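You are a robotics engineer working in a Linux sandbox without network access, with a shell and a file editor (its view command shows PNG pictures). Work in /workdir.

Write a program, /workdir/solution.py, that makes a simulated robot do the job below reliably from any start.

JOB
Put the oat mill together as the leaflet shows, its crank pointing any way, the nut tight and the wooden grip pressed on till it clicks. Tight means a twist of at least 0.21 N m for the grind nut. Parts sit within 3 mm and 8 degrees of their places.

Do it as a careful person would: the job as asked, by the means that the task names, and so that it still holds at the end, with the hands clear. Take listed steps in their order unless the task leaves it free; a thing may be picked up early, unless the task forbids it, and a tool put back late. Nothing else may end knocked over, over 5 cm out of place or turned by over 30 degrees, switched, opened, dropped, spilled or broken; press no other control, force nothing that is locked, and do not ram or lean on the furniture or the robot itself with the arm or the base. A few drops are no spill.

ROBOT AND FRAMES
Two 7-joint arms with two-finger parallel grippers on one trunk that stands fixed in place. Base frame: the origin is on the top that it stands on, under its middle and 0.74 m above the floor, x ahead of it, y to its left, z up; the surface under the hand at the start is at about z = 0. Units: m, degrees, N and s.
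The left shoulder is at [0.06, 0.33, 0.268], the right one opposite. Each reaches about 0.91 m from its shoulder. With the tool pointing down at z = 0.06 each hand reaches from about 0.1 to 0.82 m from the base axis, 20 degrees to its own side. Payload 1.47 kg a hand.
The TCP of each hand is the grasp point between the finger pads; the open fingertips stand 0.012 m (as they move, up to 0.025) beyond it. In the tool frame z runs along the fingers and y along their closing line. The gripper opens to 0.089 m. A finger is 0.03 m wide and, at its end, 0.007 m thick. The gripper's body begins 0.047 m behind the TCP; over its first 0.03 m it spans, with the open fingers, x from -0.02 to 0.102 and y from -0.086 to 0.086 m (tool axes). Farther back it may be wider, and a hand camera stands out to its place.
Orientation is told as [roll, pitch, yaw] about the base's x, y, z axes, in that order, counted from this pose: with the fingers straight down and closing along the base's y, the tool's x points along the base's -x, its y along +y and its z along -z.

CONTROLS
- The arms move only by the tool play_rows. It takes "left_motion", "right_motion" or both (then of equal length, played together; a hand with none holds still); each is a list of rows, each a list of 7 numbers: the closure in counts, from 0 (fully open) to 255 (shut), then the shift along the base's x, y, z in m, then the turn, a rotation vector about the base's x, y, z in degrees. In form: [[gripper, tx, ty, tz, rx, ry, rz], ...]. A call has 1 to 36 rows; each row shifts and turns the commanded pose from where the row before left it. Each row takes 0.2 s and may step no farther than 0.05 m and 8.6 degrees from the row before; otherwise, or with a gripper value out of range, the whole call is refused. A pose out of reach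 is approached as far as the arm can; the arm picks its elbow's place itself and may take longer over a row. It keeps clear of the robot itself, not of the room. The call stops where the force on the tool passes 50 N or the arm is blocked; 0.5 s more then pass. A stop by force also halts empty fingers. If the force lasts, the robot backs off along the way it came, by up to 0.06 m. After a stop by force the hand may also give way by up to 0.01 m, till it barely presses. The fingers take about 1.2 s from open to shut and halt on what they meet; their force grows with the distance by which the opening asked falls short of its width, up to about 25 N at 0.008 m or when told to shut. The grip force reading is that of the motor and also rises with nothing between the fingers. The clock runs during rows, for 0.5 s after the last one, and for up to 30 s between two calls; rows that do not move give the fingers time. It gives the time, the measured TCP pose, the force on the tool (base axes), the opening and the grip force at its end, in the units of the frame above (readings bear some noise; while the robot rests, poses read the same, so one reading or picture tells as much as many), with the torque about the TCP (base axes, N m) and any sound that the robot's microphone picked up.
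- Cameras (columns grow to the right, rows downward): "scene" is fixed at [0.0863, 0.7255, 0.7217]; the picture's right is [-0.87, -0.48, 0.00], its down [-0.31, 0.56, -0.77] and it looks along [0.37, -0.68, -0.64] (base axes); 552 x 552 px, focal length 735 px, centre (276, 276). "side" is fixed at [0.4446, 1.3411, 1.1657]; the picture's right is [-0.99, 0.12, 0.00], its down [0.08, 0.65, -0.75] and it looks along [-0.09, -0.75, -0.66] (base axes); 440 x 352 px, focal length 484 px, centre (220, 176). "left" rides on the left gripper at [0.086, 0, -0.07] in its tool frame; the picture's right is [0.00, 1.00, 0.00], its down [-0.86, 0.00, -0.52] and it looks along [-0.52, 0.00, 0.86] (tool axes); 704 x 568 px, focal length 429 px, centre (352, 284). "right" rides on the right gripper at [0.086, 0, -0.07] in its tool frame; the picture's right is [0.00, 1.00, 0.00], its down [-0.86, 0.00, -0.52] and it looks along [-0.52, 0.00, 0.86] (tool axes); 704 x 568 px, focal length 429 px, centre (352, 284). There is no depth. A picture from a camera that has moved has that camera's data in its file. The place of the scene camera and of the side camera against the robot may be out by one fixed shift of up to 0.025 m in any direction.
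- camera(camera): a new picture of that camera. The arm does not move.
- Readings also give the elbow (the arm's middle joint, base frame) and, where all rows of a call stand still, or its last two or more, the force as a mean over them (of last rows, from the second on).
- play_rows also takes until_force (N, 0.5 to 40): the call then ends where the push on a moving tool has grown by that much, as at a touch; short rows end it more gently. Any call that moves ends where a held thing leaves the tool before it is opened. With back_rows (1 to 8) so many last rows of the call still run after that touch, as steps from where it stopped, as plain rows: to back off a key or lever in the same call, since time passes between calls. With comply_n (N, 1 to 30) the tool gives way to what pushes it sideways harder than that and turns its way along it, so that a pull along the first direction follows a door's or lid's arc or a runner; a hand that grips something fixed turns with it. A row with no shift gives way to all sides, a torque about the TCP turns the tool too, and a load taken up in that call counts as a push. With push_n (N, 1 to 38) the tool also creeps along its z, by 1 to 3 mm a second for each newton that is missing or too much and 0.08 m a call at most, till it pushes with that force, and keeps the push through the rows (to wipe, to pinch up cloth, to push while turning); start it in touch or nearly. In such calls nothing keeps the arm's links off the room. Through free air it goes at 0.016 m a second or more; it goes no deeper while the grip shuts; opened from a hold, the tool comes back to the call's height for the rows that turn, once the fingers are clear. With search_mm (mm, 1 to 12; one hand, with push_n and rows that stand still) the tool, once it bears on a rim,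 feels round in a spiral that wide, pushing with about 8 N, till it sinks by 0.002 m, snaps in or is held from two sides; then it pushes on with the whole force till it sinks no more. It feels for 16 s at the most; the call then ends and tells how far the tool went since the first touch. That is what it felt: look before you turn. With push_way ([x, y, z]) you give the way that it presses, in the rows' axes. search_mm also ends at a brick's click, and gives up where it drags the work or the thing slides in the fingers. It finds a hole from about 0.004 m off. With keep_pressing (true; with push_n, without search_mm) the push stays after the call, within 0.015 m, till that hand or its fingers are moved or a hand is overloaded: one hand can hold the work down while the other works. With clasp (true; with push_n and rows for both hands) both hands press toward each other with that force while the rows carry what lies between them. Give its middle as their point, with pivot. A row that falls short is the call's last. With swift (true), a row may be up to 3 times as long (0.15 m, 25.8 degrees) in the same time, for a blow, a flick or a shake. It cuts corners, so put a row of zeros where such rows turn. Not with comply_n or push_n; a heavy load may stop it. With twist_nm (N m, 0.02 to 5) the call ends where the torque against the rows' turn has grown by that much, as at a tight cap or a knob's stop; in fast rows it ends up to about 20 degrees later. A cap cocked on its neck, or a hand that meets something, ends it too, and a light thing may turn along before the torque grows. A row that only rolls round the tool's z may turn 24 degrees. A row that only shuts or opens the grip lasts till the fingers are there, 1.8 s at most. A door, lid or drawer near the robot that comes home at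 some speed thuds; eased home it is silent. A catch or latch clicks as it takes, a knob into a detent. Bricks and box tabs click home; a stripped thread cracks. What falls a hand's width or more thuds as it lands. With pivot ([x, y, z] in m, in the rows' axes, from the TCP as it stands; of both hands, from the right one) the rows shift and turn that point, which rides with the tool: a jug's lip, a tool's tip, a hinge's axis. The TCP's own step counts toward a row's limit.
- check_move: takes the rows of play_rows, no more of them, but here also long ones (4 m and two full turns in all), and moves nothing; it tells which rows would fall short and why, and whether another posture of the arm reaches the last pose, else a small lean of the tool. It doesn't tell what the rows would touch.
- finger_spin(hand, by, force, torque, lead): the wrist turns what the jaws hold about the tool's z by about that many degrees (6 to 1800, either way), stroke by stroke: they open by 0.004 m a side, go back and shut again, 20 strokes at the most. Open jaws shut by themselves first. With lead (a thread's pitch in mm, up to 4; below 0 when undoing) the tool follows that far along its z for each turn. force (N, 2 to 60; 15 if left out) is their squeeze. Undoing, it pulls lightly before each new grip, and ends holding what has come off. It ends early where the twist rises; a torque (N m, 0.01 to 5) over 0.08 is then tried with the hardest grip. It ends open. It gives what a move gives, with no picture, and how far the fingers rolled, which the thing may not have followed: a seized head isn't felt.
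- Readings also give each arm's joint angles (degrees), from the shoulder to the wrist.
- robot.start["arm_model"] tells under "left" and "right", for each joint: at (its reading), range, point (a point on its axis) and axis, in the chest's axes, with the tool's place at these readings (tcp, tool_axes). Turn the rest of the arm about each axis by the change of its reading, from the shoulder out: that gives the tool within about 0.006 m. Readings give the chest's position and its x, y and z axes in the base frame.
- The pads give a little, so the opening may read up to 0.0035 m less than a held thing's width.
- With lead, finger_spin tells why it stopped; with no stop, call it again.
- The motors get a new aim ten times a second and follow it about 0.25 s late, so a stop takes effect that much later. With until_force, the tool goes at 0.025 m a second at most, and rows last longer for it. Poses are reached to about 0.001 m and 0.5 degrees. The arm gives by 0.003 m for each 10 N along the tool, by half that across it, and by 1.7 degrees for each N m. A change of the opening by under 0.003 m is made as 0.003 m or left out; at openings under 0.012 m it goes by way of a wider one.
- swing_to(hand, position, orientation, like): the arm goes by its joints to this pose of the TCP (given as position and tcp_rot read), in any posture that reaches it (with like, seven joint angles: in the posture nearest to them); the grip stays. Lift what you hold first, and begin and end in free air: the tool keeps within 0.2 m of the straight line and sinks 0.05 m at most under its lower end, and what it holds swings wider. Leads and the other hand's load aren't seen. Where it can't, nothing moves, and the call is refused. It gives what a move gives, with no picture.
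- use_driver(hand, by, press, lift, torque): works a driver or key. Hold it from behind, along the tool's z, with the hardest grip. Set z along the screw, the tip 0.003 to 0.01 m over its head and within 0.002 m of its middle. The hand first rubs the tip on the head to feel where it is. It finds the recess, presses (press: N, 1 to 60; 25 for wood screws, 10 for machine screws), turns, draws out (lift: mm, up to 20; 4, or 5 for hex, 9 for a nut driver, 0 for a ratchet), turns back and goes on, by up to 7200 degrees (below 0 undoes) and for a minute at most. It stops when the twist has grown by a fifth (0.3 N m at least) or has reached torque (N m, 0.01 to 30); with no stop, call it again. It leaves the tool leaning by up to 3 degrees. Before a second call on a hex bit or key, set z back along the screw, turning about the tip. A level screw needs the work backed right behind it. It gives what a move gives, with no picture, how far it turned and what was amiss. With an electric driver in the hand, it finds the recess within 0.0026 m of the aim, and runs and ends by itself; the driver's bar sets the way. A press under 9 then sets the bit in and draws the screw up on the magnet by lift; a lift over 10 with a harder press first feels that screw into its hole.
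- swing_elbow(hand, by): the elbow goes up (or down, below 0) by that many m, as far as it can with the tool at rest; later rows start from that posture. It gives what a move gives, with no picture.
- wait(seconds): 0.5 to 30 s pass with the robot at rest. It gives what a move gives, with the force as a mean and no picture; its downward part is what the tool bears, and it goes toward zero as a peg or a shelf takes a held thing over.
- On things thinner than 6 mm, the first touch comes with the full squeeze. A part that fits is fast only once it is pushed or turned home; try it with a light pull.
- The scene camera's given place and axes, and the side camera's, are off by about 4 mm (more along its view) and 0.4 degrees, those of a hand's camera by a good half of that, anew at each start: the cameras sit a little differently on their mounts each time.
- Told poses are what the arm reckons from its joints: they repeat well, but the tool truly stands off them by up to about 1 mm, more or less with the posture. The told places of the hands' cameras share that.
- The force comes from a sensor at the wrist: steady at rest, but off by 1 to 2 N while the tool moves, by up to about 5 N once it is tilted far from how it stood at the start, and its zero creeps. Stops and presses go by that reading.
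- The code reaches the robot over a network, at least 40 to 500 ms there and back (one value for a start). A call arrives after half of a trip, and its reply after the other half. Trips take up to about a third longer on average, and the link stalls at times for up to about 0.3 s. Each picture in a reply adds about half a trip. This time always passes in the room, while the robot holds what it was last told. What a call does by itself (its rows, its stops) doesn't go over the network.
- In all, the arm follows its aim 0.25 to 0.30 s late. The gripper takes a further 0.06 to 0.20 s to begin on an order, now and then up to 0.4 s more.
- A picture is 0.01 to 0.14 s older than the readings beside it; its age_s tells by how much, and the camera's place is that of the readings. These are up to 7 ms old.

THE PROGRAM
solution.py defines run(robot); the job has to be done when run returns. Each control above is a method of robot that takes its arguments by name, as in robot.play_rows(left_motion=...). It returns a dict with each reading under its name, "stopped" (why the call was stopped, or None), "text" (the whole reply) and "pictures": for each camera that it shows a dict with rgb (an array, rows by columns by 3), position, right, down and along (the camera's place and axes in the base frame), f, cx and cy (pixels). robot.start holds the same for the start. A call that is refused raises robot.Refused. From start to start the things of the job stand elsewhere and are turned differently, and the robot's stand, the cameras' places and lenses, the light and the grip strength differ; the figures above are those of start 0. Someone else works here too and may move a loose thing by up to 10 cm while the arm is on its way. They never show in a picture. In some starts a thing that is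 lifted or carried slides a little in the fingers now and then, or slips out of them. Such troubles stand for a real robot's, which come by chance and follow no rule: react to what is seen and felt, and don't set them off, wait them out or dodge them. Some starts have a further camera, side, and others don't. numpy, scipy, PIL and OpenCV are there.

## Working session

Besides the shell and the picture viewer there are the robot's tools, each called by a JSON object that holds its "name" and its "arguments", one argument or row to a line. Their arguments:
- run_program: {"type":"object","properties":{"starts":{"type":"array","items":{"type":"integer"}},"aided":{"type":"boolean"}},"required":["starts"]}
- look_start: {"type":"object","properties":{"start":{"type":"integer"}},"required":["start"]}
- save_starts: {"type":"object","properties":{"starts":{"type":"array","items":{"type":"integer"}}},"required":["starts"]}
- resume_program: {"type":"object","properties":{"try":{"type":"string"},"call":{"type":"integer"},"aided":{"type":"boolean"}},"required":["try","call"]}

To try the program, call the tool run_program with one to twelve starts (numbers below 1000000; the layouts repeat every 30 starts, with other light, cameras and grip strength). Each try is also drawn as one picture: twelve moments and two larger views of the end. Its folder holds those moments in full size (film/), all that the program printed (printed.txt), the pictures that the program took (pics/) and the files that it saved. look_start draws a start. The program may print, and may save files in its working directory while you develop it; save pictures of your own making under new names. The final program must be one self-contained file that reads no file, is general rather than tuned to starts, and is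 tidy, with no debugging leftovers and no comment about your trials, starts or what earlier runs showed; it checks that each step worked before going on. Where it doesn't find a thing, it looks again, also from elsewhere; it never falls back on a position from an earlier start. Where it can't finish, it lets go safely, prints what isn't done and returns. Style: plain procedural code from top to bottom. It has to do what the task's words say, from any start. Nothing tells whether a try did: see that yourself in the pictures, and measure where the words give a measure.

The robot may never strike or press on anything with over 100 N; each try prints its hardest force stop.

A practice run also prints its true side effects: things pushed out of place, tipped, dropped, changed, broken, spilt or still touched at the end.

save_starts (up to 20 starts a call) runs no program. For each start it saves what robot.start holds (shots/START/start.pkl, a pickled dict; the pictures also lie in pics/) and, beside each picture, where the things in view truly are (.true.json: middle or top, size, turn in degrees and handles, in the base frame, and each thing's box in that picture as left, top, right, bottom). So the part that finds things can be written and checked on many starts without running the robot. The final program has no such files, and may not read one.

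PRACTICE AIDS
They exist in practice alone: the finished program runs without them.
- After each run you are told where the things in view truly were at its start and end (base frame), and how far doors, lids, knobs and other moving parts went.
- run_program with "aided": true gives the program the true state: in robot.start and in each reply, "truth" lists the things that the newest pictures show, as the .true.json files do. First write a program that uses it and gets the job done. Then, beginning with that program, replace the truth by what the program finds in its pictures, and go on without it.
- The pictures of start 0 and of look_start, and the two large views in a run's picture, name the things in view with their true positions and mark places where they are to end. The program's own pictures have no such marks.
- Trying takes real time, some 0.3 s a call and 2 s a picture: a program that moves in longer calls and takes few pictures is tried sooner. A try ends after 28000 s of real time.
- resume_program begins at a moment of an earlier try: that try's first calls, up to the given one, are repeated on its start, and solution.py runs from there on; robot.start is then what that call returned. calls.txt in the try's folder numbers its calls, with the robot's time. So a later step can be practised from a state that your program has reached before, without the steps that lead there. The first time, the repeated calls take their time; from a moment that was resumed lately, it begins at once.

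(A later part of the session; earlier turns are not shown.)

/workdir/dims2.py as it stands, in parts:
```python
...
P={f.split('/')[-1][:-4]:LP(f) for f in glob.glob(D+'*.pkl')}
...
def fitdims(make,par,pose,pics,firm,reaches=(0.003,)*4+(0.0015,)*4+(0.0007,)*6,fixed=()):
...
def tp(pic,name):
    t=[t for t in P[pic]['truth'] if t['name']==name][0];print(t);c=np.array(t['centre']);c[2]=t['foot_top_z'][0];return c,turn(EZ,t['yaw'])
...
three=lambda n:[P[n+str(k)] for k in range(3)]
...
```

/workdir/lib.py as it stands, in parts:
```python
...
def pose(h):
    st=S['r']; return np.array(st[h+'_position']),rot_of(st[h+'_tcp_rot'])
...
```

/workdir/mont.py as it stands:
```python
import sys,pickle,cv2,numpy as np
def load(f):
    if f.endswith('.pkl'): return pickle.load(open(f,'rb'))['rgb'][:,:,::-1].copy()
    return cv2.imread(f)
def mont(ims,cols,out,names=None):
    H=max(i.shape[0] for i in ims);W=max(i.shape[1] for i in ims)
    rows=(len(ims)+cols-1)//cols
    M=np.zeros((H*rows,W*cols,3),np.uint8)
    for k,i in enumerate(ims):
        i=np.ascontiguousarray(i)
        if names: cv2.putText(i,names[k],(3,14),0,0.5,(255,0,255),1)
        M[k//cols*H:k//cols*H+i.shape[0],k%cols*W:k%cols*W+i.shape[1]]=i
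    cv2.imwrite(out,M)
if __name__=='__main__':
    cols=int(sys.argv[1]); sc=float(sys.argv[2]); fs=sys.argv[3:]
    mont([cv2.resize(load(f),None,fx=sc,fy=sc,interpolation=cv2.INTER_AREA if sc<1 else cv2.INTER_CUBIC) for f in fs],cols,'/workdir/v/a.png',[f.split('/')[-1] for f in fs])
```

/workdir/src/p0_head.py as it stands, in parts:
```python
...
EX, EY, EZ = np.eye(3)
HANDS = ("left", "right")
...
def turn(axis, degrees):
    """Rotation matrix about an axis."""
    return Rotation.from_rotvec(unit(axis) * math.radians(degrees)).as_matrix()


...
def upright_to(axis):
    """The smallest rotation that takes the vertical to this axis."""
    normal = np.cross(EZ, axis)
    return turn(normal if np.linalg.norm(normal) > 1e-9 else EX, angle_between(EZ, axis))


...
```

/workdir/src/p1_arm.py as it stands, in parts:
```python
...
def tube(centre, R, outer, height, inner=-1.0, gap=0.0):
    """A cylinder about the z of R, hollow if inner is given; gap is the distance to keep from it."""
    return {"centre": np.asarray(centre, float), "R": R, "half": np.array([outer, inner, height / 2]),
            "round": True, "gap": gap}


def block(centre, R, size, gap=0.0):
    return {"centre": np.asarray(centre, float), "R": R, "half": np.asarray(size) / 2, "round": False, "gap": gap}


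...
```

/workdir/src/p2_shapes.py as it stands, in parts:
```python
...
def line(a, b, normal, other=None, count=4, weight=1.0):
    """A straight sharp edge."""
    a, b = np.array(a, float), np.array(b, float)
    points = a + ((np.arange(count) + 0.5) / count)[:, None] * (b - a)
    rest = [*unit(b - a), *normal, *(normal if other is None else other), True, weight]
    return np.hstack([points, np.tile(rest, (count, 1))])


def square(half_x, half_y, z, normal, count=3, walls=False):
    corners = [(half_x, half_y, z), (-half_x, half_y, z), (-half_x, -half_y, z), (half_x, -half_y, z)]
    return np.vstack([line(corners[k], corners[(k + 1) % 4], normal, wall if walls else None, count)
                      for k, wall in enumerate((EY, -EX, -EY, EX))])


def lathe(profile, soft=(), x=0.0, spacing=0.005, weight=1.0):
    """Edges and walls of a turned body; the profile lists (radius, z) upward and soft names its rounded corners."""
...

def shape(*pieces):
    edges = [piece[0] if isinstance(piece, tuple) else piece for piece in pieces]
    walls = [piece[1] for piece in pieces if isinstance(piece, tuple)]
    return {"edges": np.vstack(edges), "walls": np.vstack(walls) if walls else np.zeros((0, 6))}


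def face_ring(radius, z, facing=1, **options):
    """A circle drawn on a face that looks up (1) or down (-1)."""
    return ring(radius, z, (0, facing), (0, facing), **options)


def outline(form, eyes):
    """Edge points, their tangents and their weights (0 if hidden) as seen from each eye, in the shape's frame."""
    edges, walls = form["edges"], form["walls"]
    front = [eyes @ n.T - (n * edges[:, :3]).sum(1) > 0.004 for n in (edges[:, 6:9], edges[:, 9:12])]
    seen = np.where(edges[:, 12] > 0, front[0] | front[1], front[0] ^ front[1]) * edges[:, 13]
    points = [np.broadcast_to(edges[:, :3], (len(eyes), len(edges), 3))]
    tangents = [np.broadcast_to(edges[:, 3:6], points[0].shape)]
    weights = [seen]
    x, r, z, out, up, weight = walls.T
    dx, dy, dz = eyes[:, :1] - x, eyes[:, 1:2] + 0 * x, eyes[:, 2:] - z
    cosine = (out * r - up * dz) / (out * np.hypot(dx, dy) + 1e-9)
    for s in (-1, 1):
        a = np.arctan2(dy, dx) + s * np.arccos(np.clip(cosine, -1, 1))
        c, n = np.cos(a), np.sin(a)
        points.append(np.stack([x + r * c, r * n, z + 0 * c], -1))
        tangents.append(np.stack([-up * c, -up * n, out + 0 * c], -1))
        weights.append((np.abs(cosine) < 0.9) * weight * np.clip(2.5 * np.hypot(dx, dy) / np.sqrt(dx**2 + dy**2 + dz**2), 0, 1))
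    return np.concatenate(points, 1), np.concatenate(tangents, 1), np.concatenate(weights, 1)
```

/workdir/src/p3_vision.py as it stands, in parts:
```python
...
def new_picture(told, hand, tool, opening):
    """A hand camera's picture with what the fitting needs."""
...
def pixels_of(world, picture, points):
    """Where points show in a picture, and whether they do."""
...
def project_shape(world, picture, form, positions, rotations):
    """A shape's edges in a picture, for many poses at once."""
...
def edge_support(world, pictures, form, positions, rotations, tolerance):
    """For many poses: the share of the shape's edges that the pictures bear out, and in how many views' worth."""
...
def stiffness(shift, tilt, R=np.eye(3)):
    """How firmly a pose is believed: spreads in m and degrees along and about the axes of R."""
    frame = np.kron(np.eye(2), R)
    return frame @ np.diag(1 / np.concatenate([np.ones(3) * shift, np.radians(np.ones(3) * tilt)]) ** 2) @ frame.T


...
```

View /workdir/v/a.png

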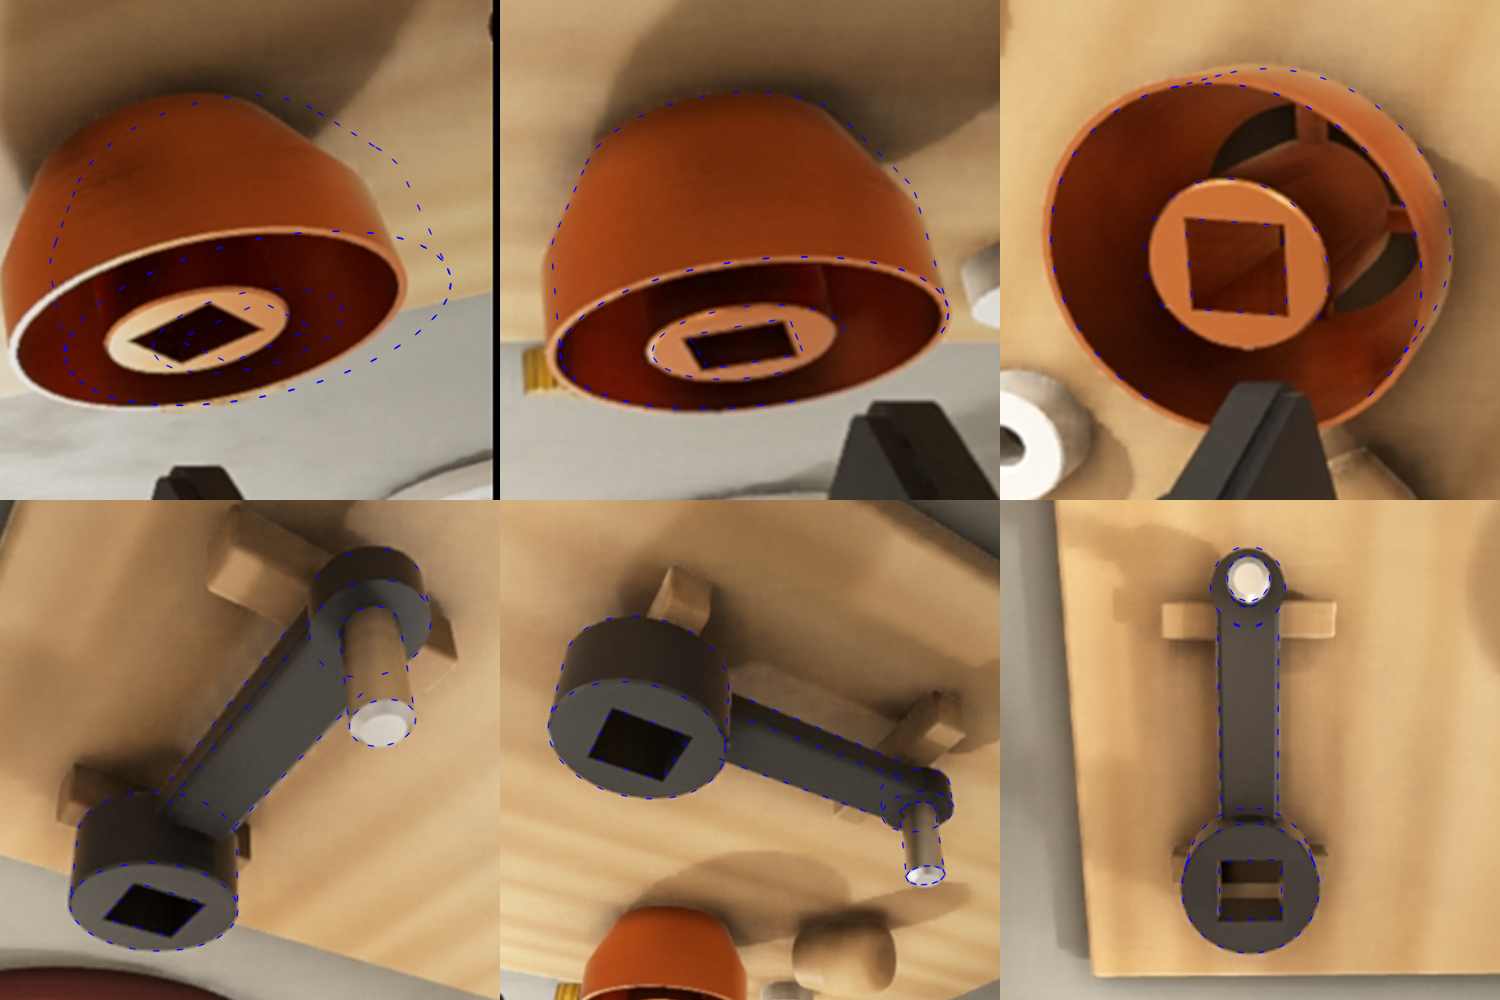

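```bash
cd /workdir && cat > dims3.py <<'E'
exec(open('dims2.py').read().split("if __name__")[0])
ims=[]
def hopper(rb,zk,R,h,ri,hub,hz,sq): return shape(lathe([(rb,0),(R,zk),(R,h)],soft=(1,),spacing=0.004),face_ring(ri,h),face_ring(hub,hz),square(sq,sq,hz,EZ))
ims+=fitdims(hopper,dict(rb=0.021,zk=0.016,R=0.029,h=0.032,ri=0.028,hub=0.014,hz=0.032,sq=0.0073),(np.array([0.3345,-0.236,0.01]),turn(EZ,26)),three('hopper')[1:2],flat,fixed=('R','h','ri','hz'))
def pan(rb,zk,R,h,ri,bo,bi,bz): return shape(lathe([(rb,0),(R,zk),(R,h)],soft=(1,),spacing=0.004),face_ring(ri,h),face_ring(bo,bz),face_ring(bi,bz))
ims+=fitdims(pan,dict(rb=0.06,zk=0.003,R=0.062,h=0.026,ri=0.0605,bo=0.0195,bi=0.0165,bz=0.023),tp('pan0','flour pan'),three('pan'),flat)
def stone(R,h,sq): return shape(lathe([(R,0),(R,h)]),square(sq,sq,h,EZ))
ims+=fitdims(stone,dict(R=0.028,h=0.022,sq=0.0073),tp('runner0','beige runner stone'),three('runner'),flat)[2:]
def disc(R,h,r): return shape(lathe([(R,0),(R,h)]),face_ring(r,h,count=16))
ims+=fitdims(disc,dict(R=0.028,h=0.018,r=0.0045),tp('bed0','grey bed stone'),three('bed'),flat)[2:]
ims+=fitdims(disc,dict(R=0.012,h=0.009,r=0.0045),tp('collar0','white collar'),three('collar'),flat)[1:]
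def sleeve(a,h,r): return shape(square(a,a,h,EZ,walls=True),square(a,a,0,-EZ,walls=True),face_ring(r,h,count=16),*[line((x*a,y*a,0),(x*a,y*a,h),x*EX,y*EY,10) for x in (-1,1) for y in (-1,1)])
ims+=fitdims(sleeve,dict(a=0.007,h=0.067,r=0.0047),tp('sleeve0','square drive sleeve'),three('sleeve'),flat)[2:]
def stand(R,z0,z1,rb,zb,rs): return shape(lathe([(R,0),(R,z0),(R-0.004,z1)],soft=(1,2)),lathe([(rb,0.016),(rb,zb)]),lathe([(rs,0.06),(rs,0.148)],soft=(0,1)))
c,R=tp('lefttip1','mill stand')
ims+=fitdims(stand,dict(R=0.074,z0=0.009,z1=0.013,rb=0.015,zb=0.054,rs=0.004),(c,R),[P[k] for k in('lefttip1','righttip1','lefttip2','righttip2','right0','right1','left0','lefttip0','righttip0')],flat)[:3]
mont([cv2.resize(i,(420,420)) for i in ims],4,'v/a.png')
for k in ('nut0','grip0','grip1','grip2'): print([t for t in P[k]['truth'] if k[:3] in t['name']])
E
python3 dims3.py
```

```text
{'rb': 20.93, 'zk': 18.52, 'R': 29.0, 'h': 32.0, 'ri': 28.0, 'hub': 14.61, 'hz': 32.0, 'sq': 7.03} [ 335.4  -234.07    9.96] [-0.  0.  1.] 25.95117215571041
{'name': 'flour pan', 'centre': [0.506, 0.298, 0.023], 'size': [0.124, 0.124, 0.026], 'yaw': 92.0, 'tilt': 0, 'foot_top_z': [0.01, 0.036]}
{'rb': 59.61, 'zk': 3.13, 'R': 61.73, 'h': 25.62, 'ri': 61.65, 'bo': 19.93, 'bi': 16.65, 'bz': 24.16} [506.39 298.63  10.  ] [-0.  0.  1.] 91.97655729962815
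{'name': 'beige runner stone', 'centre': [0.289, 0.309, 0.021], 'size': [0.056, 0.056, 0.022], 'yaw': -94.0, 'tilt': 0, 'foot_top_z': [0.01, 0.032]}
{'R': 28.13, 'h': 21.61, 'sq': 7.41} [289.16 308.9   10.08] [ 0. -0.  1.] -94.20315911914311
{'name': 'grey bed stone', 'centre': [0.323, 0.205, 0.019], 'size': [0.056, 0.056, 0.018], 'yaw': -90.0, 'tilt': 0, 'foot_top_z': [0.01, 0.028]}
{'R': 28.1, 'h': 17.45, 'r': 4.44} [323.47 205.18  10.1 ] [ 0. -0.  1.] -90.00011447827583
{'name': 'white collar', 'centre': [0.304, -0.304, 0.015], 'size': [0.024, 0.024, 0.009], 'yaw': -84.0, 'tilt': 0, 'foot_top_z': [0.01, 0.019]}
{'R': 12.06, 'h': 8.65, 'r': 4.23} [ 303.99 -303.08   10.06] [-0. -0.  1.] -84.00000558082893
{'name': 'square drive sleeve', 'centre': [0.46, -0.33, 0.044], 'size': [0.014, 0.014, 0.067], 'yaw': -90.0, 'tilt': 0, 'foot_top_z': [0.01, 0.077]}
{'a': 6.75, 'h': 67.13, 'r': 4.22} [ 459.22 -329.31    9.99] [-0. -0.  1.] -89.96554557974869
{'name': 'mill stand', 'centre': [0.408, -0.019, 0.085], 'size': [0.148, 0.148, 0.17], 'yaw': -116.0, 'tilt': 0, 'foot_top_z': [0.0, 0.17]}
{'R': 73.23, 'z0': 13.25, 'z1': 16.06, 'rb': 15.6, 'zb': 54.53, 'rs': 3.98} [407.4  -18.73   0.1 ] [-0.  0.  1.] -115.98828208336003
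[{'name': 'grind nut', 'centre': [0.252, -0.228, 0.009], 'size': [0.03, 0.03, 0.015], 'yaw': -67.0, 'tilt': 16, 'foot_top_z': [-0.003, 0.022]}]
[{'name': 'grind nut', 'centre': [0.252, -0.228, 0.009], 'size': [0.03, 0.03, 0.015], 'yaw': -67.0, 'tilt': 16, 'foot_top_z': [-0.003, 0.022]}, {'name': 'wooden grip', 'centre': [0.373, -0.287, 0.023], 'size': [0.026, 0.026, 0.032], 'yaw': 77.0, 'tilt': 82, 'foot_top_z': [0.003, 0.042]}]
[{'name': 'grind nut', 'centre': [0.252, -0.228, 0.009], 'size': [0.03, 0.03, 0.015], 'yaw': -67.0, 'tilt': 16, 'foot_top_z': [-0.003, 0.022]}, {'name': 'wooden grip', 'centre': [0.373, -0.287, 0.023], 'size': [0.026, 0.026, 0.032], 'yaw': 77.0, 'tilt': 82, 'foot_top_z': [0.003, 0.042]}]
[{'name': 'grind nut', 'centre': [0.252, -0.228, 0.009], 'size': [0.03, 0.03, 0.015], 'yaw': -67.0, 'tilt': 16, 'foot_top_z': [-0.003, 0.022]}, {'name': 'wooden grip', 'centre': [0.373, -0.287, 0.023], 'size': [0.026, 0.026, 0.032], 'yaw': 77.0, 'tilt': 82, 'foot_top_z': [0.003, 0.042]}]
```

View /workdir/v/a.png

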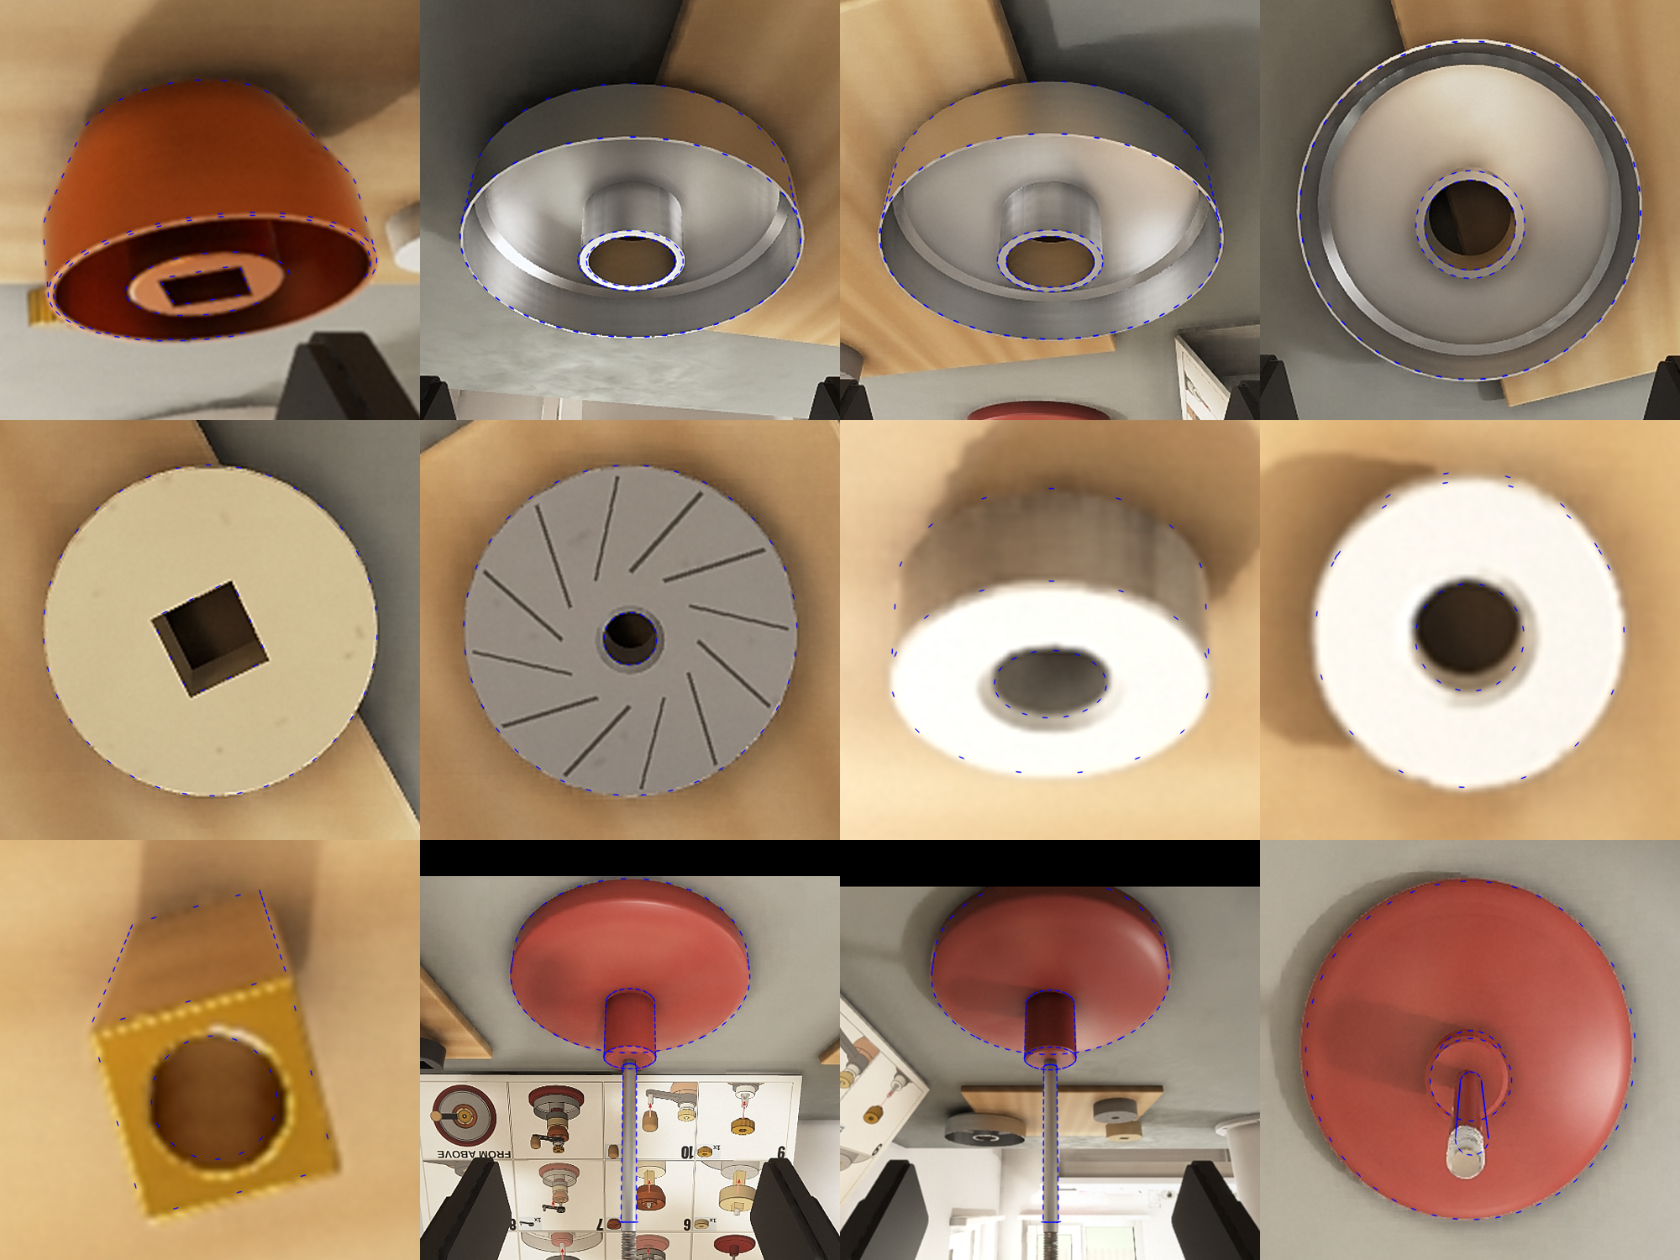

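```bash
cd /workdir && cat > dims4.py <<'E'
exec(open('dims2.py').read().split("if __name__")[0])
ims=[]
def grip(r0,r1,z1,r2,z2,r3,z3,r4,h): return shape(lathe([(r0,0),(r1,z1),(r2,z2),(r3,z3),(r4,h)],soft=(1,2,3),spacing=0.002))
par=dict(r0=0.009,r1=0.0118,z1=0.008,r2=0.013,z2=0.018,r3=0.0128,z3=0.027,r4=0.0105,h=0.032)
best=None
for yaw in range(0,360,5):
    ax=turn(EZ,yaw)@turn(EY,82)@EZ;R=upright_to(ax);c=np.array([0.373,-0.287,0.023])-ax*0.016
    s=edge_support(world,three('grip'),grip(**par),c[None],R[None],0.0007)[0][0]
    if best is None or s>best[0]:best=(s,yaw,c,R)
print(best[:2])
ims+=fitdims(grip,par,best[2:],three('grip'),stiffness(0.002,3),fixed=('h',),reaches=(0.0015,)*6+(0.0007,)*8)
def nut(R,z0,h,r): return shape(lathe([(R,z0),(R,h)],spacing=0.003),face_ring(r,h,count=16))
par=dict(R=0.0147,z0=0.003,h=0.015,r=0.004);best=None
for yaw in range(0,360,5):
    ax=turn(EZ,yaw)@turn(EY,16)@EZ;R=upright_to(ax);c=np.array([0.252,-0.228,0.009])-ax*0.0075
    s=edge_support(world,three('nut'),nut(**par),c[None],R[None],0.0007)[0][0]
    if best is None or s>best[0]:best=(s,yaw,c,R)
print(best[:2])
ims+=fitdims(nut,par,best[2:],three('nut'),stiffness(0.002,3),fixed=('h',),reaches=(0.0015,)*6+(0.0007,)*8)
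mont([cv2.resize(i,(420,420)) for i in ims],3,'v/a.png')
E
python3 dims4.py; python3 - <<'E'
import pickle,glob,json
for s in range(30):
    T={}
    for f in glob.glob(f'/workdir/shots/{s}/**/*.true.json',recursive=True):
        d=json.load(open(f))
        for t in (d if isinstance(d,list) else d.get('things',d)): T[t['name']]=t
    print(s,[(n[-4:],T[n]['centre'][2],T[n]['tilt']) for n in ('wooden grip','grind nut','white collar') if n in T])
E
```

```text
(np.float64(0.5655037839654903), 330)
{'r0': 10.13, 'r1': 13.25, 'z1': 12.09, 'r2': 13.25, 'z2': 19.22, 'r3': 12.97, 'z3': 28.31, 'r4': 10.4, 'h': 32.0} [ 358.54 -277.38   20.42] [ 0.84 -0.52  0.13] 45.82519378405255
(np.float64(0.7519379412671409), 175)
{'R': 14.61, 'z0': 3.37, 'h': 15.0, 'r': 3.99} [ 253.79 -227.57    2.3 ] [-0.28 -0.01  0.96] 0.20659403576945568
0 [('grip', 0.013, 82), (' nut', 0.011, 44), ('llar', 0.015, 0)]
1 [('grip', 0.017, 131), (' nut', 0.018, 0), ('llar', 0.005, 0)]
2 [('grip', 0.023, 90), (' nut', 0.018, 0), ('llar', 0.015, 0)]
3 [('grip', 0.023, 90), (' nut', 0.009, 15), ('llar', 0.005, 0)]
4 [('grip', 0.016, 180)]
5 [('grip', 0.023, 90), (' nut', 0.01, 36), ('llar', 0.005, 0)]
6 [('grip', 0.023, 90), (' nut', 0.009, 17), ('llar', 0.015, 0)]
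7 [('grip', 0.023, 90), (' nut', 0.008, 0), ('llar', 0.015, 0)]
8 [('grip', 0.023, 90), (' nut', 0.018, 0), ('llar', 0.011, 40)]
9 [('grip', 0.023, 90), (' nut', 0.008, 0), ('llar', 0.005, 0)]
10 [('grip', 0.023, 90), (' nut', 0.018, 0), ('llar', 0.01, 37)]
11 [('grip', 0.013, 90), (' nut', 0.012, 46), ('llar', 0.015, 0)]
12 [('grip', 0.013, 90), (' nut', 0.008, 0), ('llar', 0.005, 0)]
13 [('grip', 0.023, 90), (' nut', 0.008, 0), ('llar', 0.015, 0)]
14 [('grip', 0.023, 90), (' nut', 0.008, 0), ('llar', 0.005, 0)]
15 [('grip', 0.013, 90), (' nut', 0.018, 0), ('llar', 0.012, 48)]
16 [('grip', 0.023, 90), (' nut', 0.018, 0), ('llar', 0.005, 0)]
17 [('grip', 0.023, 90), (' nut', 0.018, 0), ('llar', 0.011, 41)]
18 [('grip', 0.023, 90), (' nut', 0.008, 0), ('llar', 0.015, 0)]
19 [('grip', 0.023, 90), (' nut', 0.018, 0), ('llar', 0.005, 0)]
20 [('grip', 0.023, 90), (' nut', 0.009, 16), ('llar', 0.015, 0)]
21 [('grip', 0.023, 90), (' nut', 0.008, 0), ('llar', 0.005, 0)]
22 [('grip', 0.023, 90), (' nut', 0.008, 0), ('llar', 0.015, 0)]
23 [('grip', 0.023, 90), (' nut', 0.018, 0), ('llar', 0.005, 0)]
24 [('grip', 0.023, 90), (' nut', 0.008, 0), ('llar', 0.005, 0)]
25 [('grip', 0.023, 90), (' nut', 0.008, 0), ('llar', 0.015, 0)]
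26 [('grip', 0.023, 90), (' nut', 0.018, 0), ('llar', 0.012, 45)]
27 [('grip', 0.023, 90), (' nut', 0.018, 0), ('llar', 0.011, 46)]
28 [('grip', 0.023, 90), (' nut', 0.018, 0), ('llar', 0.01, 33)]
29 [('grip', 0.023, 90), (' nut', 0.013, 54), ('llar', 0.005, 0)]
```

View /workdir/v/a.png

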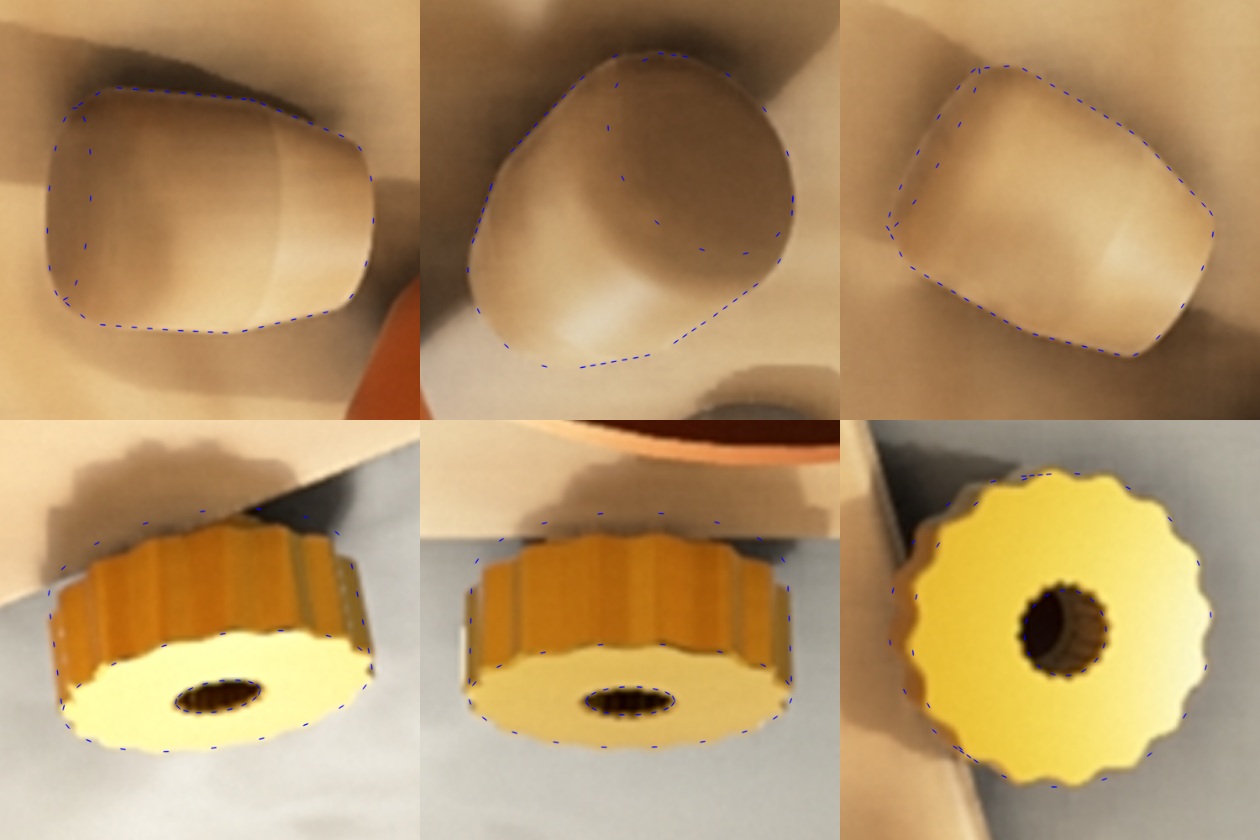

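```bash
cd /workdir && python3 mont.py 4 0.6 $(for s in 31 33 34 38 45 51 59; do echo runs/008_start$s/left1.pkl runs/008_start$s/right1.pkl; done) runs/006_start12/left1.pkl runs/006_start12/right1.pkl
```

```text
(no output)
```

View /workdir/v/a.png

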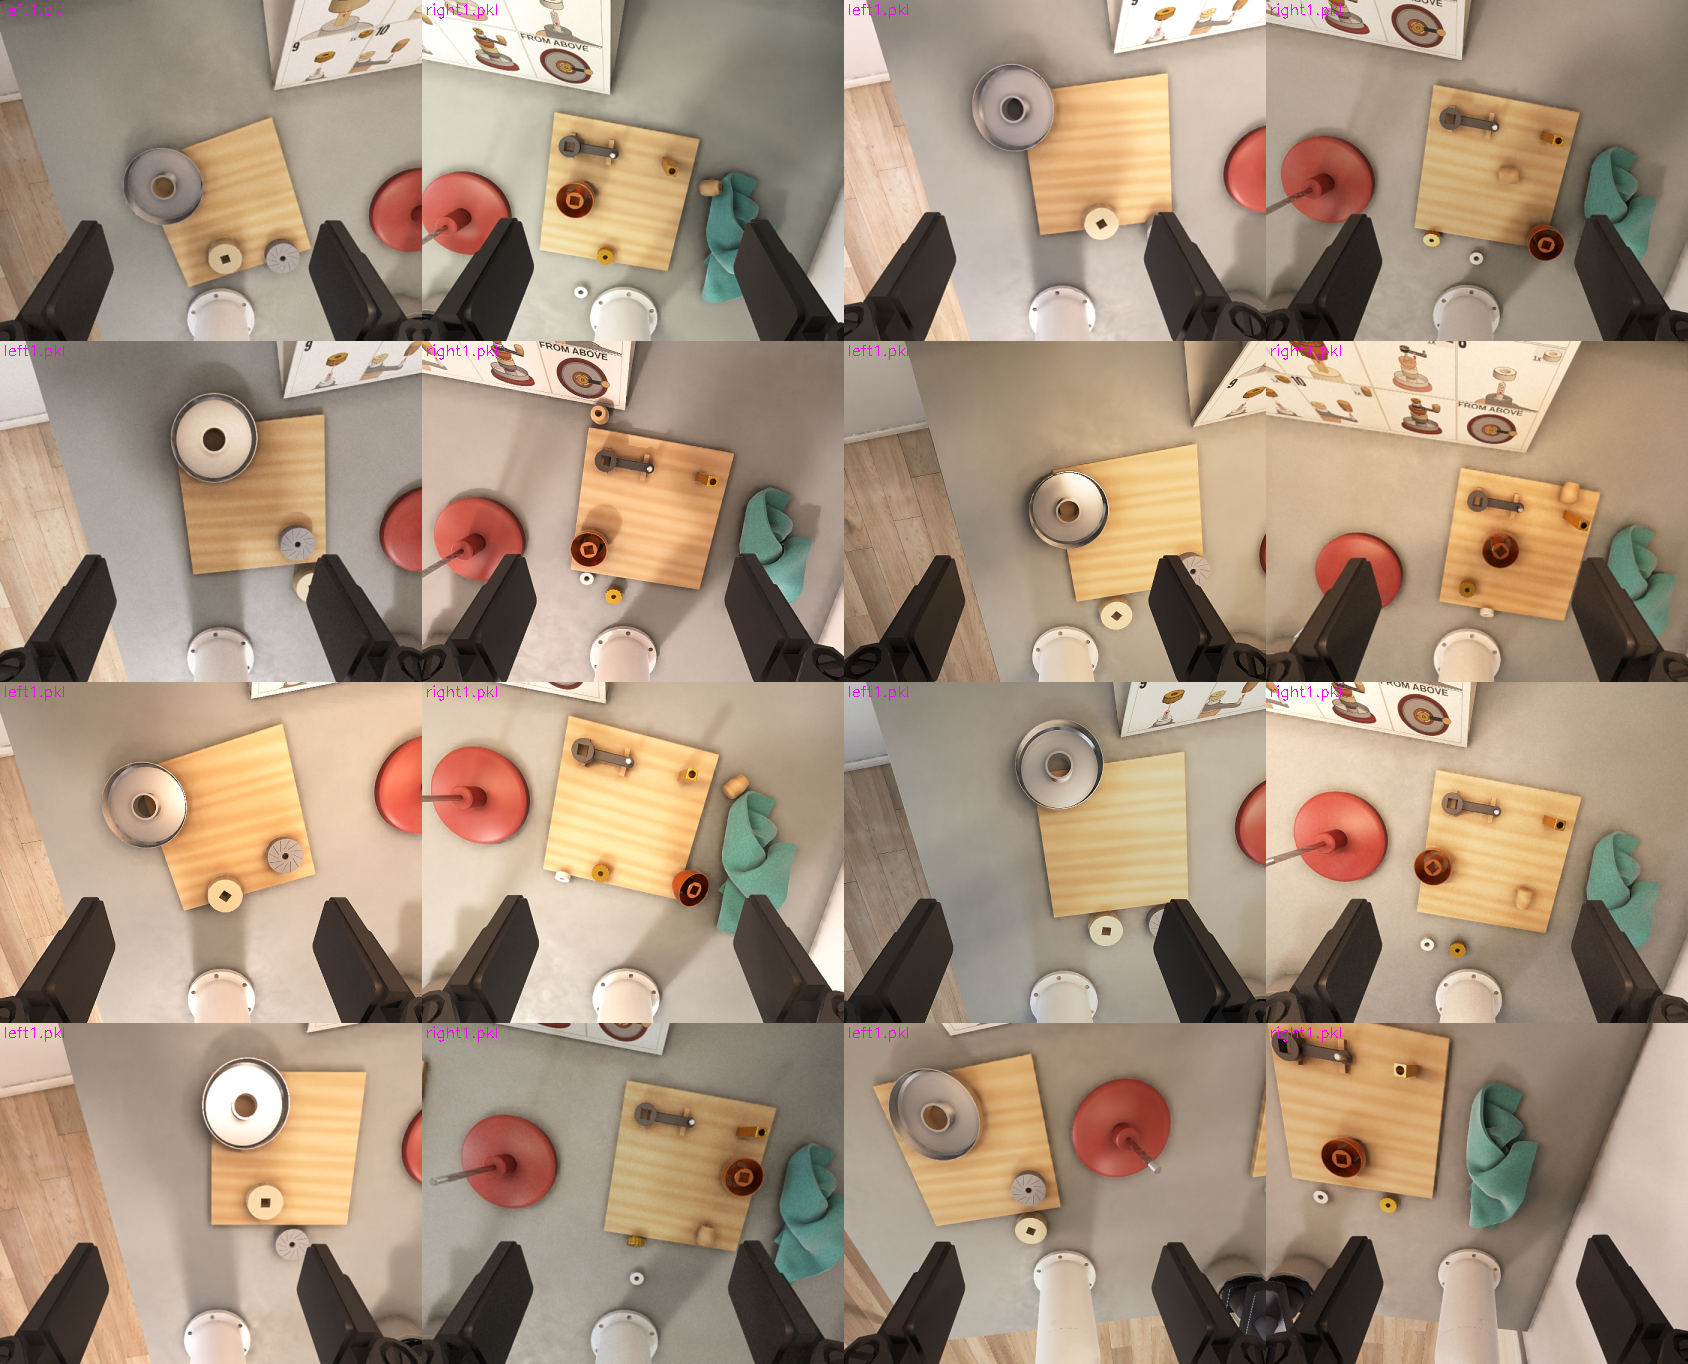

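```bash
cd /workdir && cp src/p2_shapes.py src/p2_shapes.bak && python3 - <<'E'
s=open('src/p2_shapes.py').read()
s=s.replace('''def outline(form, eyes):''','''def prism(half_x, half_y, low, high, count):
    uprights = [line((x * half_x, y * half_y, low), (x * half_x, y * half_y, high), x * EX, y * EY, count)
                for x in (-1, 1) for y in (-1, 1)]
    return np.vstack([square(half_x, half_y, high, EZ, walls=True), square(half_x, half_y, low, -EZ, walls=True), *uprights])


def both_faces(make, size, height, **options):
    """A hole's edges on the top and on the bottom face."""
    return np.vstack([make(size, height, 1, **options), make(size, 0, -1, **options)])


def square_hole(half, z, facing):
    return square(half, half, z, facing * EZ, count=4)


def drum(radius, low, high, inner=-1.0, x=0.0):
    return tube((x, 0, (low + high) / 2), np.eye(3), radius, high - low, inner)


def placed(solids, pose, gap=0.0):
    return [dict(solid, centre=pose[0] + pose[1] @ solid["centre"], R=pose[1] @ solid["R"], gap=solid["gap"] + gap)
            for solid in solids]


def outline(form, eyes):''')
s+='''SHAFT_TIP = 0.170
CRANK_PIN = np.array([0.066, 0, 0.025])
BOARD_SIZE = np.array([0.24, 0.23, 0.01])
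BOARD = shape(square(0.12, 0.115, 0.01, EZ, 16))
SHAFT = shape(lathe([(0.004, 0.145), (0.004, 0.1675), (0.003, SHAFT_TIP)], soft=(0, 1), spacing=0.003))
PIN = shape(lathe([(0.004, 0.007), (0.004, 0.024), (0.003, 0.025)], soft=(0, 1), x=0.066, spacing=0.003))

# Each part stands on the origin of its frame, as it is to sit in the mill. "seat" is its height there, "sides" how
# many turns of it look alike (0: round), "held" the radius and the heights at which the fingers may take it.
PARTS = {
    "stand": {
        "title": "mill stand", "radius": 0.074, "height": 0.016, "sides": 0,
        "form": shape(lathe([(0.074, 0), (0.074, 0.011), (0.070, 0.015)], soft=(1, 2)),
                      lathe([(0.016, 0.016), (0.016, 0.053), (0.0145, 0.055)], soft=(0, 1), spacing=0.008),
                      lathe([(0.004, 0.06), (0.004, 0.165)], soft=(0, 1), spacing=0.012)[1]),
        "solids": [drum(0.074, 0, 0.015), drum(0.016, 0, 0.055), drum(0.004, 0, SHAFT_TIP)]},
    "pan": {
        "title": "flour pan", "radius": 0.062, "height": 0.026, "sides": 0, "seat": 0.016, "held": (0.02, 0.002, 0.024),
        "form": shape(lathe([(0.059, 0), (0.062, 0.003), (0.062, 0.026)], soft=(1,), spacing=0.008),
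                      face_ring(0.02, 0.024), both_faces(face_ring, 0.0167, 0.024)),
        "solids": [drum(0.062, 0, 0.026, 0.06), drum(0.062, 0, 0.002), drum(0.02, 0, 0.024)]},
    "bed": {
        "title": "grey bed stone", "radius": 0.028, "height": 0.018, "sides": 0, "seat": 0.055, "held": (0.028, 0, 0.018),
        "form": shape(lathe([(0.028, 0), (0.028, 0.018)]), both_faces(face_ring, 0.0045, 0.0175, count=12)),
        "solids": [drum(0.028, 0, 0.018)]},
    "sleeve": {
        "title": "square drive sleeve", "radius": 0.01, "height": 0.067, "sides": 4, "seat": 0.073,
        "held": (0.007, 0.04, 0.067),
        "form": shape(prism(0.0069, 0.0069, 0, 0.067, 8), both_faces(face_ring, 0.0045, 0.067, count=12)),
        "solids": [block((0, 0, 0.0335), np.eye(3), (0.014, 0.014, 0.067))]},
    "runner": {
        "title": "beige runner stone", "radius": 0.028, "height": 0.022, "sides": 4, "seat": 0.073,
        "held": (0.028, 0, 0.022),
        "form": shape(lathe([(0.028, 0), (0.028, 0.022)]), both_faces(square_hole, 0.0074, 0.022)),
        "solids": [drum(0.028, 0, 0.022)]},
    "hopper": {
        "title": "copper hopper", "radius": 0.029, "height": 0.032, "sides": 4, "seat": 0.095,
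        "held": (0.029, 0.018, 0.032),
        "form": shape(lathe([(0.021, 0), (0.029, 0.018), (0.029, 0.032)], soft=(1,)), face_ring(0.028, 0.032),
                      both_faces(face_ring, 0.014, 0.032), both_faces(square_hole, 0.0074, 0.032)),
        "solids": [drum(0.022, 0, 0.01), drum(0.026, 0.007, 0.016), drum(0.029, 0.014, 0.032)]},
    "crank": {
        "title": "black crank", "radius": 0.016, "height": 0.016, "sides": 1, "seat": 0.127, "held": (0.016, 0, 0.016),
        "form": shape(lathe([(0.016, 0), (0.016, 0.016)]), both_faces(square_hole, 0.0073, 0.016), PIN,
                      lathe([(0.008, 0), (0.008, 0.007)], x=0.066, weight=0.6),
                      *[line((0.017, s * 0.0068, z), (0.06, s * 0.0068, z), s * EY, f * EZ, 7)
                        for s in (-1, 1) for z, f in ((0.0005, -1), (0.0065, 1))]),
        "solids": [drum(0.016, 0, 0.016), block((0.04, 0, 0.0035), np.eye(3), (0.056, 0.014, 0.007)),
                   drum(0.008, 0, 0.007, x=0.066), drum(0.004, 0, 0.025, x=0.066)]},
    "collar": {
        "title": "white collar", "radius": 0.012, "height": 0.009, "sides": 0, "seat": 0.143, "held": (0.012, 0, 0.009),
        "form": shape(lathe([(0.012, 0), (0.012, 0.009)], spacing=0.003), both_faces(face_ring, 0.0044, 0.0085, count=12)),
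        "solids": [drum(0.012, 0, 0.009)]},
    "nut": {
        "title": "grind nut", "radius": 0.015, "height": 0.015, "sides": 0, "seat": 0.152, "held": (0.015, 0.004, 0.015),
        "form": shape(lathe([(0.0146, 0.004), (0.0146, 0.015)], spacing=0.003), both_faces(face_ring, 0.004, 0.015, count=12)),
        "solids": [drum(0.008, 0, 0.005), drum(0.015, 0.004, 0.015)]},
    "grip": {
        "title": "wooden grip", "radius": 0.013, "height": 0.032, "sides": 0, "seat": 0.134, "held": (0.013, 0.012, 0.028),
        "form": shape(lathe([(0.01, 0), (0.0131, 0.0115), (0.0131, 0.028), (0.0105, 0.032)], soft=(1, 2), spacing=0.003),
                      face_ring(0.004, 0, -1, count=12)),
        "solids": [drum(0.01, 0, 0.012), drum(0.013, 0.01, 0.032)]},
}
ORDER = ("pan", "bed", "sleeve", "runner", "hopper", "crank", "collar", "nut", "grip")


'''
s=s.replace('''def shape(*pieces):
    edges = [piece[0] if isinstance(piece, tuple) else piece for piece in pieces]
    walls = [piece[1] for piece in pieces if isinstance(piece, tuple)]
    return {"edges": np.vstack(edges), "walls": np.vstack(walls) if walls else np.zeros((0, 6))}
''','''def shape(*pieces):
    """Joins tables of edges and of walls, given alone or in pairs, into a pair."""
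    tables = [table for piece in pieces for table in (piece if isinstance(piece, tuple) else [piece])]
    return tuple(np.vstack([np.zeros((0, width))] + [t for t in tables if t.shape[1] == width]) for width in (14, 6))
''').replace('edges, walls = form["edges"], form["walls"]','edges, walls = form')
open('src/p2_shapes.py','w').write(s)
E
cat > off.py <<'E'
import sys,glob,pickle
import os
FILES=[f for f in ('p0_head.py','p1_arm.py','p2_shapes.py','p3_vision.py','p4_find.py','p5_handle.py','p6_job.py') if os.path.exists('/workdir/src/'+f)]
src=''.join(open('/workdir/src/'+f).read() for f in FILES)
open('/tmp/all_src.py','w').write(src)
exec(compile(src,'/tmp/all_src.py','exec'))
from mont import mont
def log(*a): print(*a)
np.set_printoptions(precision=4,suppress=True,linewidth=200)
def LP(f):
    p=pickle.load(open(f,'rb')); q=new_picture(p,p['hand'],p['tool'],p['opening']); q['truth']=p['truth']; q['raw']=p['rgb']; q['name']=f; return q
def draw(world,pic,form,pose,im=None,M=None,col=(255,0,0)):
    s=project_shape(world,pic,form,pose[0][None],pose[1][None])
    M=np.array([[1,0,0],[0,1,0.]]) if M is None else M
    for p,ww,nn in zip(s['pixels'][0],s['weights'][0],s['normals'][0]):
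        if ww>0.05:
            q=M@[*p,1];t=np.array([nn[1],-nn[0]])*1.5*max(1,M[0,0]**.5)
            cv2.line(im,tuple(((q-t)*16).astype(int).tolist()),tuple(((q+t)*16).astype(int).tolist()),col,1,cv2.LINE_AA,4)
def overlay(world,pic,form,pose,half=None,size=400,others=()):
    s=project_shape(world,pic,form,pose[0][None],pose[1][None])
    px=s['pixels'][0][s['all'][0]>0]
    lo,hi=px.min(0),px.max(0);c=(lo+hi)/2;half=half or max(hi-lo)/2*1.25+8
    k=size/(2*half)
    M=np.array([[k,0,-k*(c[0]-half)],[0,k,-k*(c[1]-half)]])
    im=cv2.warpAffine(pic['raw'][:,:,::-1],M,(size,size),flags=cv2.INTER_CUBIC)
    draw(world,pic,form,pose,im,M)
    for f,p in others: draw(world,pic,f,p,im,M,(0,200,0))
    return im
SURVEYS=['runs/006_start12','runs/006_start23','runs/007_start20']+sorted(glob.glob('runs/008_*'))
def truth_of(pics):
    T={}
    for p in pics:
        for t in p['truth'] or []: T[t['name']+(str(len(t['size'])and t['foot_top_z'][1]>0.02) if 'board' in t['name'] else '')]=t
    return T
E
cat > col.py <<'E'
exec(open('off.py').read())
world={'mount':{h:(np.zeros(3),np.eye(3)) for h in HANDS}}
S={}
for D in SURVEYS:
    for h in HANDS:
        pics=[LP(f'{D}/{h}{k}.pkl') for k in range(3)];T=truth_of(pics)
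        for p in pics:
            F=p['features'];f=F[p['fingers']==0][::7]
            g=np.median(f,0)
            for r in (25,15,10): g=np.median(f[np.hypot(*(f[:,1:]-g[1:]).T)<r],0)
            S.setdefault('grey',[]).append(g)
            for n,P_ in list(PARTS.items())+[('board',{'title':'parts boardTrue','radius':0.14,'height':0}),('cloth',{'title':'teal washcloth','radius':0.02,'height':0})]:
                if P_['title'] not in T: continue
                t=T[P_['title']];c=np.array(t['centre'])
                if n=='stand':c[2]=0.008
                if n=='crank':c+=[0,0.029,-0.004]
                a=np.arange(16)*np.pi/8;r=P_['radius']*(0.66 if n!='sleeve' else 0.1)
                pts=c+np.stack([r*np.cos(a),r*np.sin(a),0*a+(P_['height']/2.5 if n not in('sleeve','grip') else 0)],1)
                _,sh,ix,_=pixels_of(world,p,pts)
                if sh.mean()>0.9: S.setdefault(n,[]).append(np.median(F.reshape(-1,3)[ix],0)-g)
for n,v in S.items():
    v=np.array(v);print(n,len(v),'|'.join(str(np.percentile(v[:,k],[0,10,50,90,100]).round().astype(int)) for k in range(3)))
E
python3 col.py
```

```text
grey 66 [508 514 522 536 547]|[ 3  6 11 18 21]|[ 5  7 12 16 21]
stand 24 [-48 -41 -33 -20 -14]|[ 70  80  88  96 103]|[ 1  3  6  8 10]
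pan 29 [-23 -16   0  31  45]|[-16 -14   2   6   9]|[-16  -7  -3   1   6]
bed 30 [-16 -11   2  11  15]|[-2  0  2  7  7]|[-7 -4 -3  1  3]
runner 30 [ 5  8 17 26 32]|[-11  -5   3   8   9]|[-1  5 14 18 20]
sleeve 33 [-88 -80 -58 -12  29]|[-8 14 65 73 75]|[ -2  55  93 128 150]
hopper 33 [-155 -139 -116  -89  -64]|[ 80  88 102 112 120]|[15 26 45 52 55]
collar 28 [-2 20 29 36 43]|[-15 -13  -6  -1   2]|[-12 -10  -6  -2   2]
nut 34 [-77 -62 -42   8  38]|[-10   5  37  41  44]|[-11  43 100 108 119]
board 31 [-16 -11   1   9  18]|[11 17 21 27 29]|[23 26 28 30 34]
grip 29 [-33 -19  -5   6  13]|[17 19 25 30 34]|[27 28 32 34 36]
cloth 23 [-68 -45 -29 -21 -17]|[-66 -65 -62 -59 -56]|[-4 -2  1  4  5]
crank 29 [-72 -61 -43 -22 -11]|[ 7  9 12 16 18]|[-1  0  3  5  8]
```

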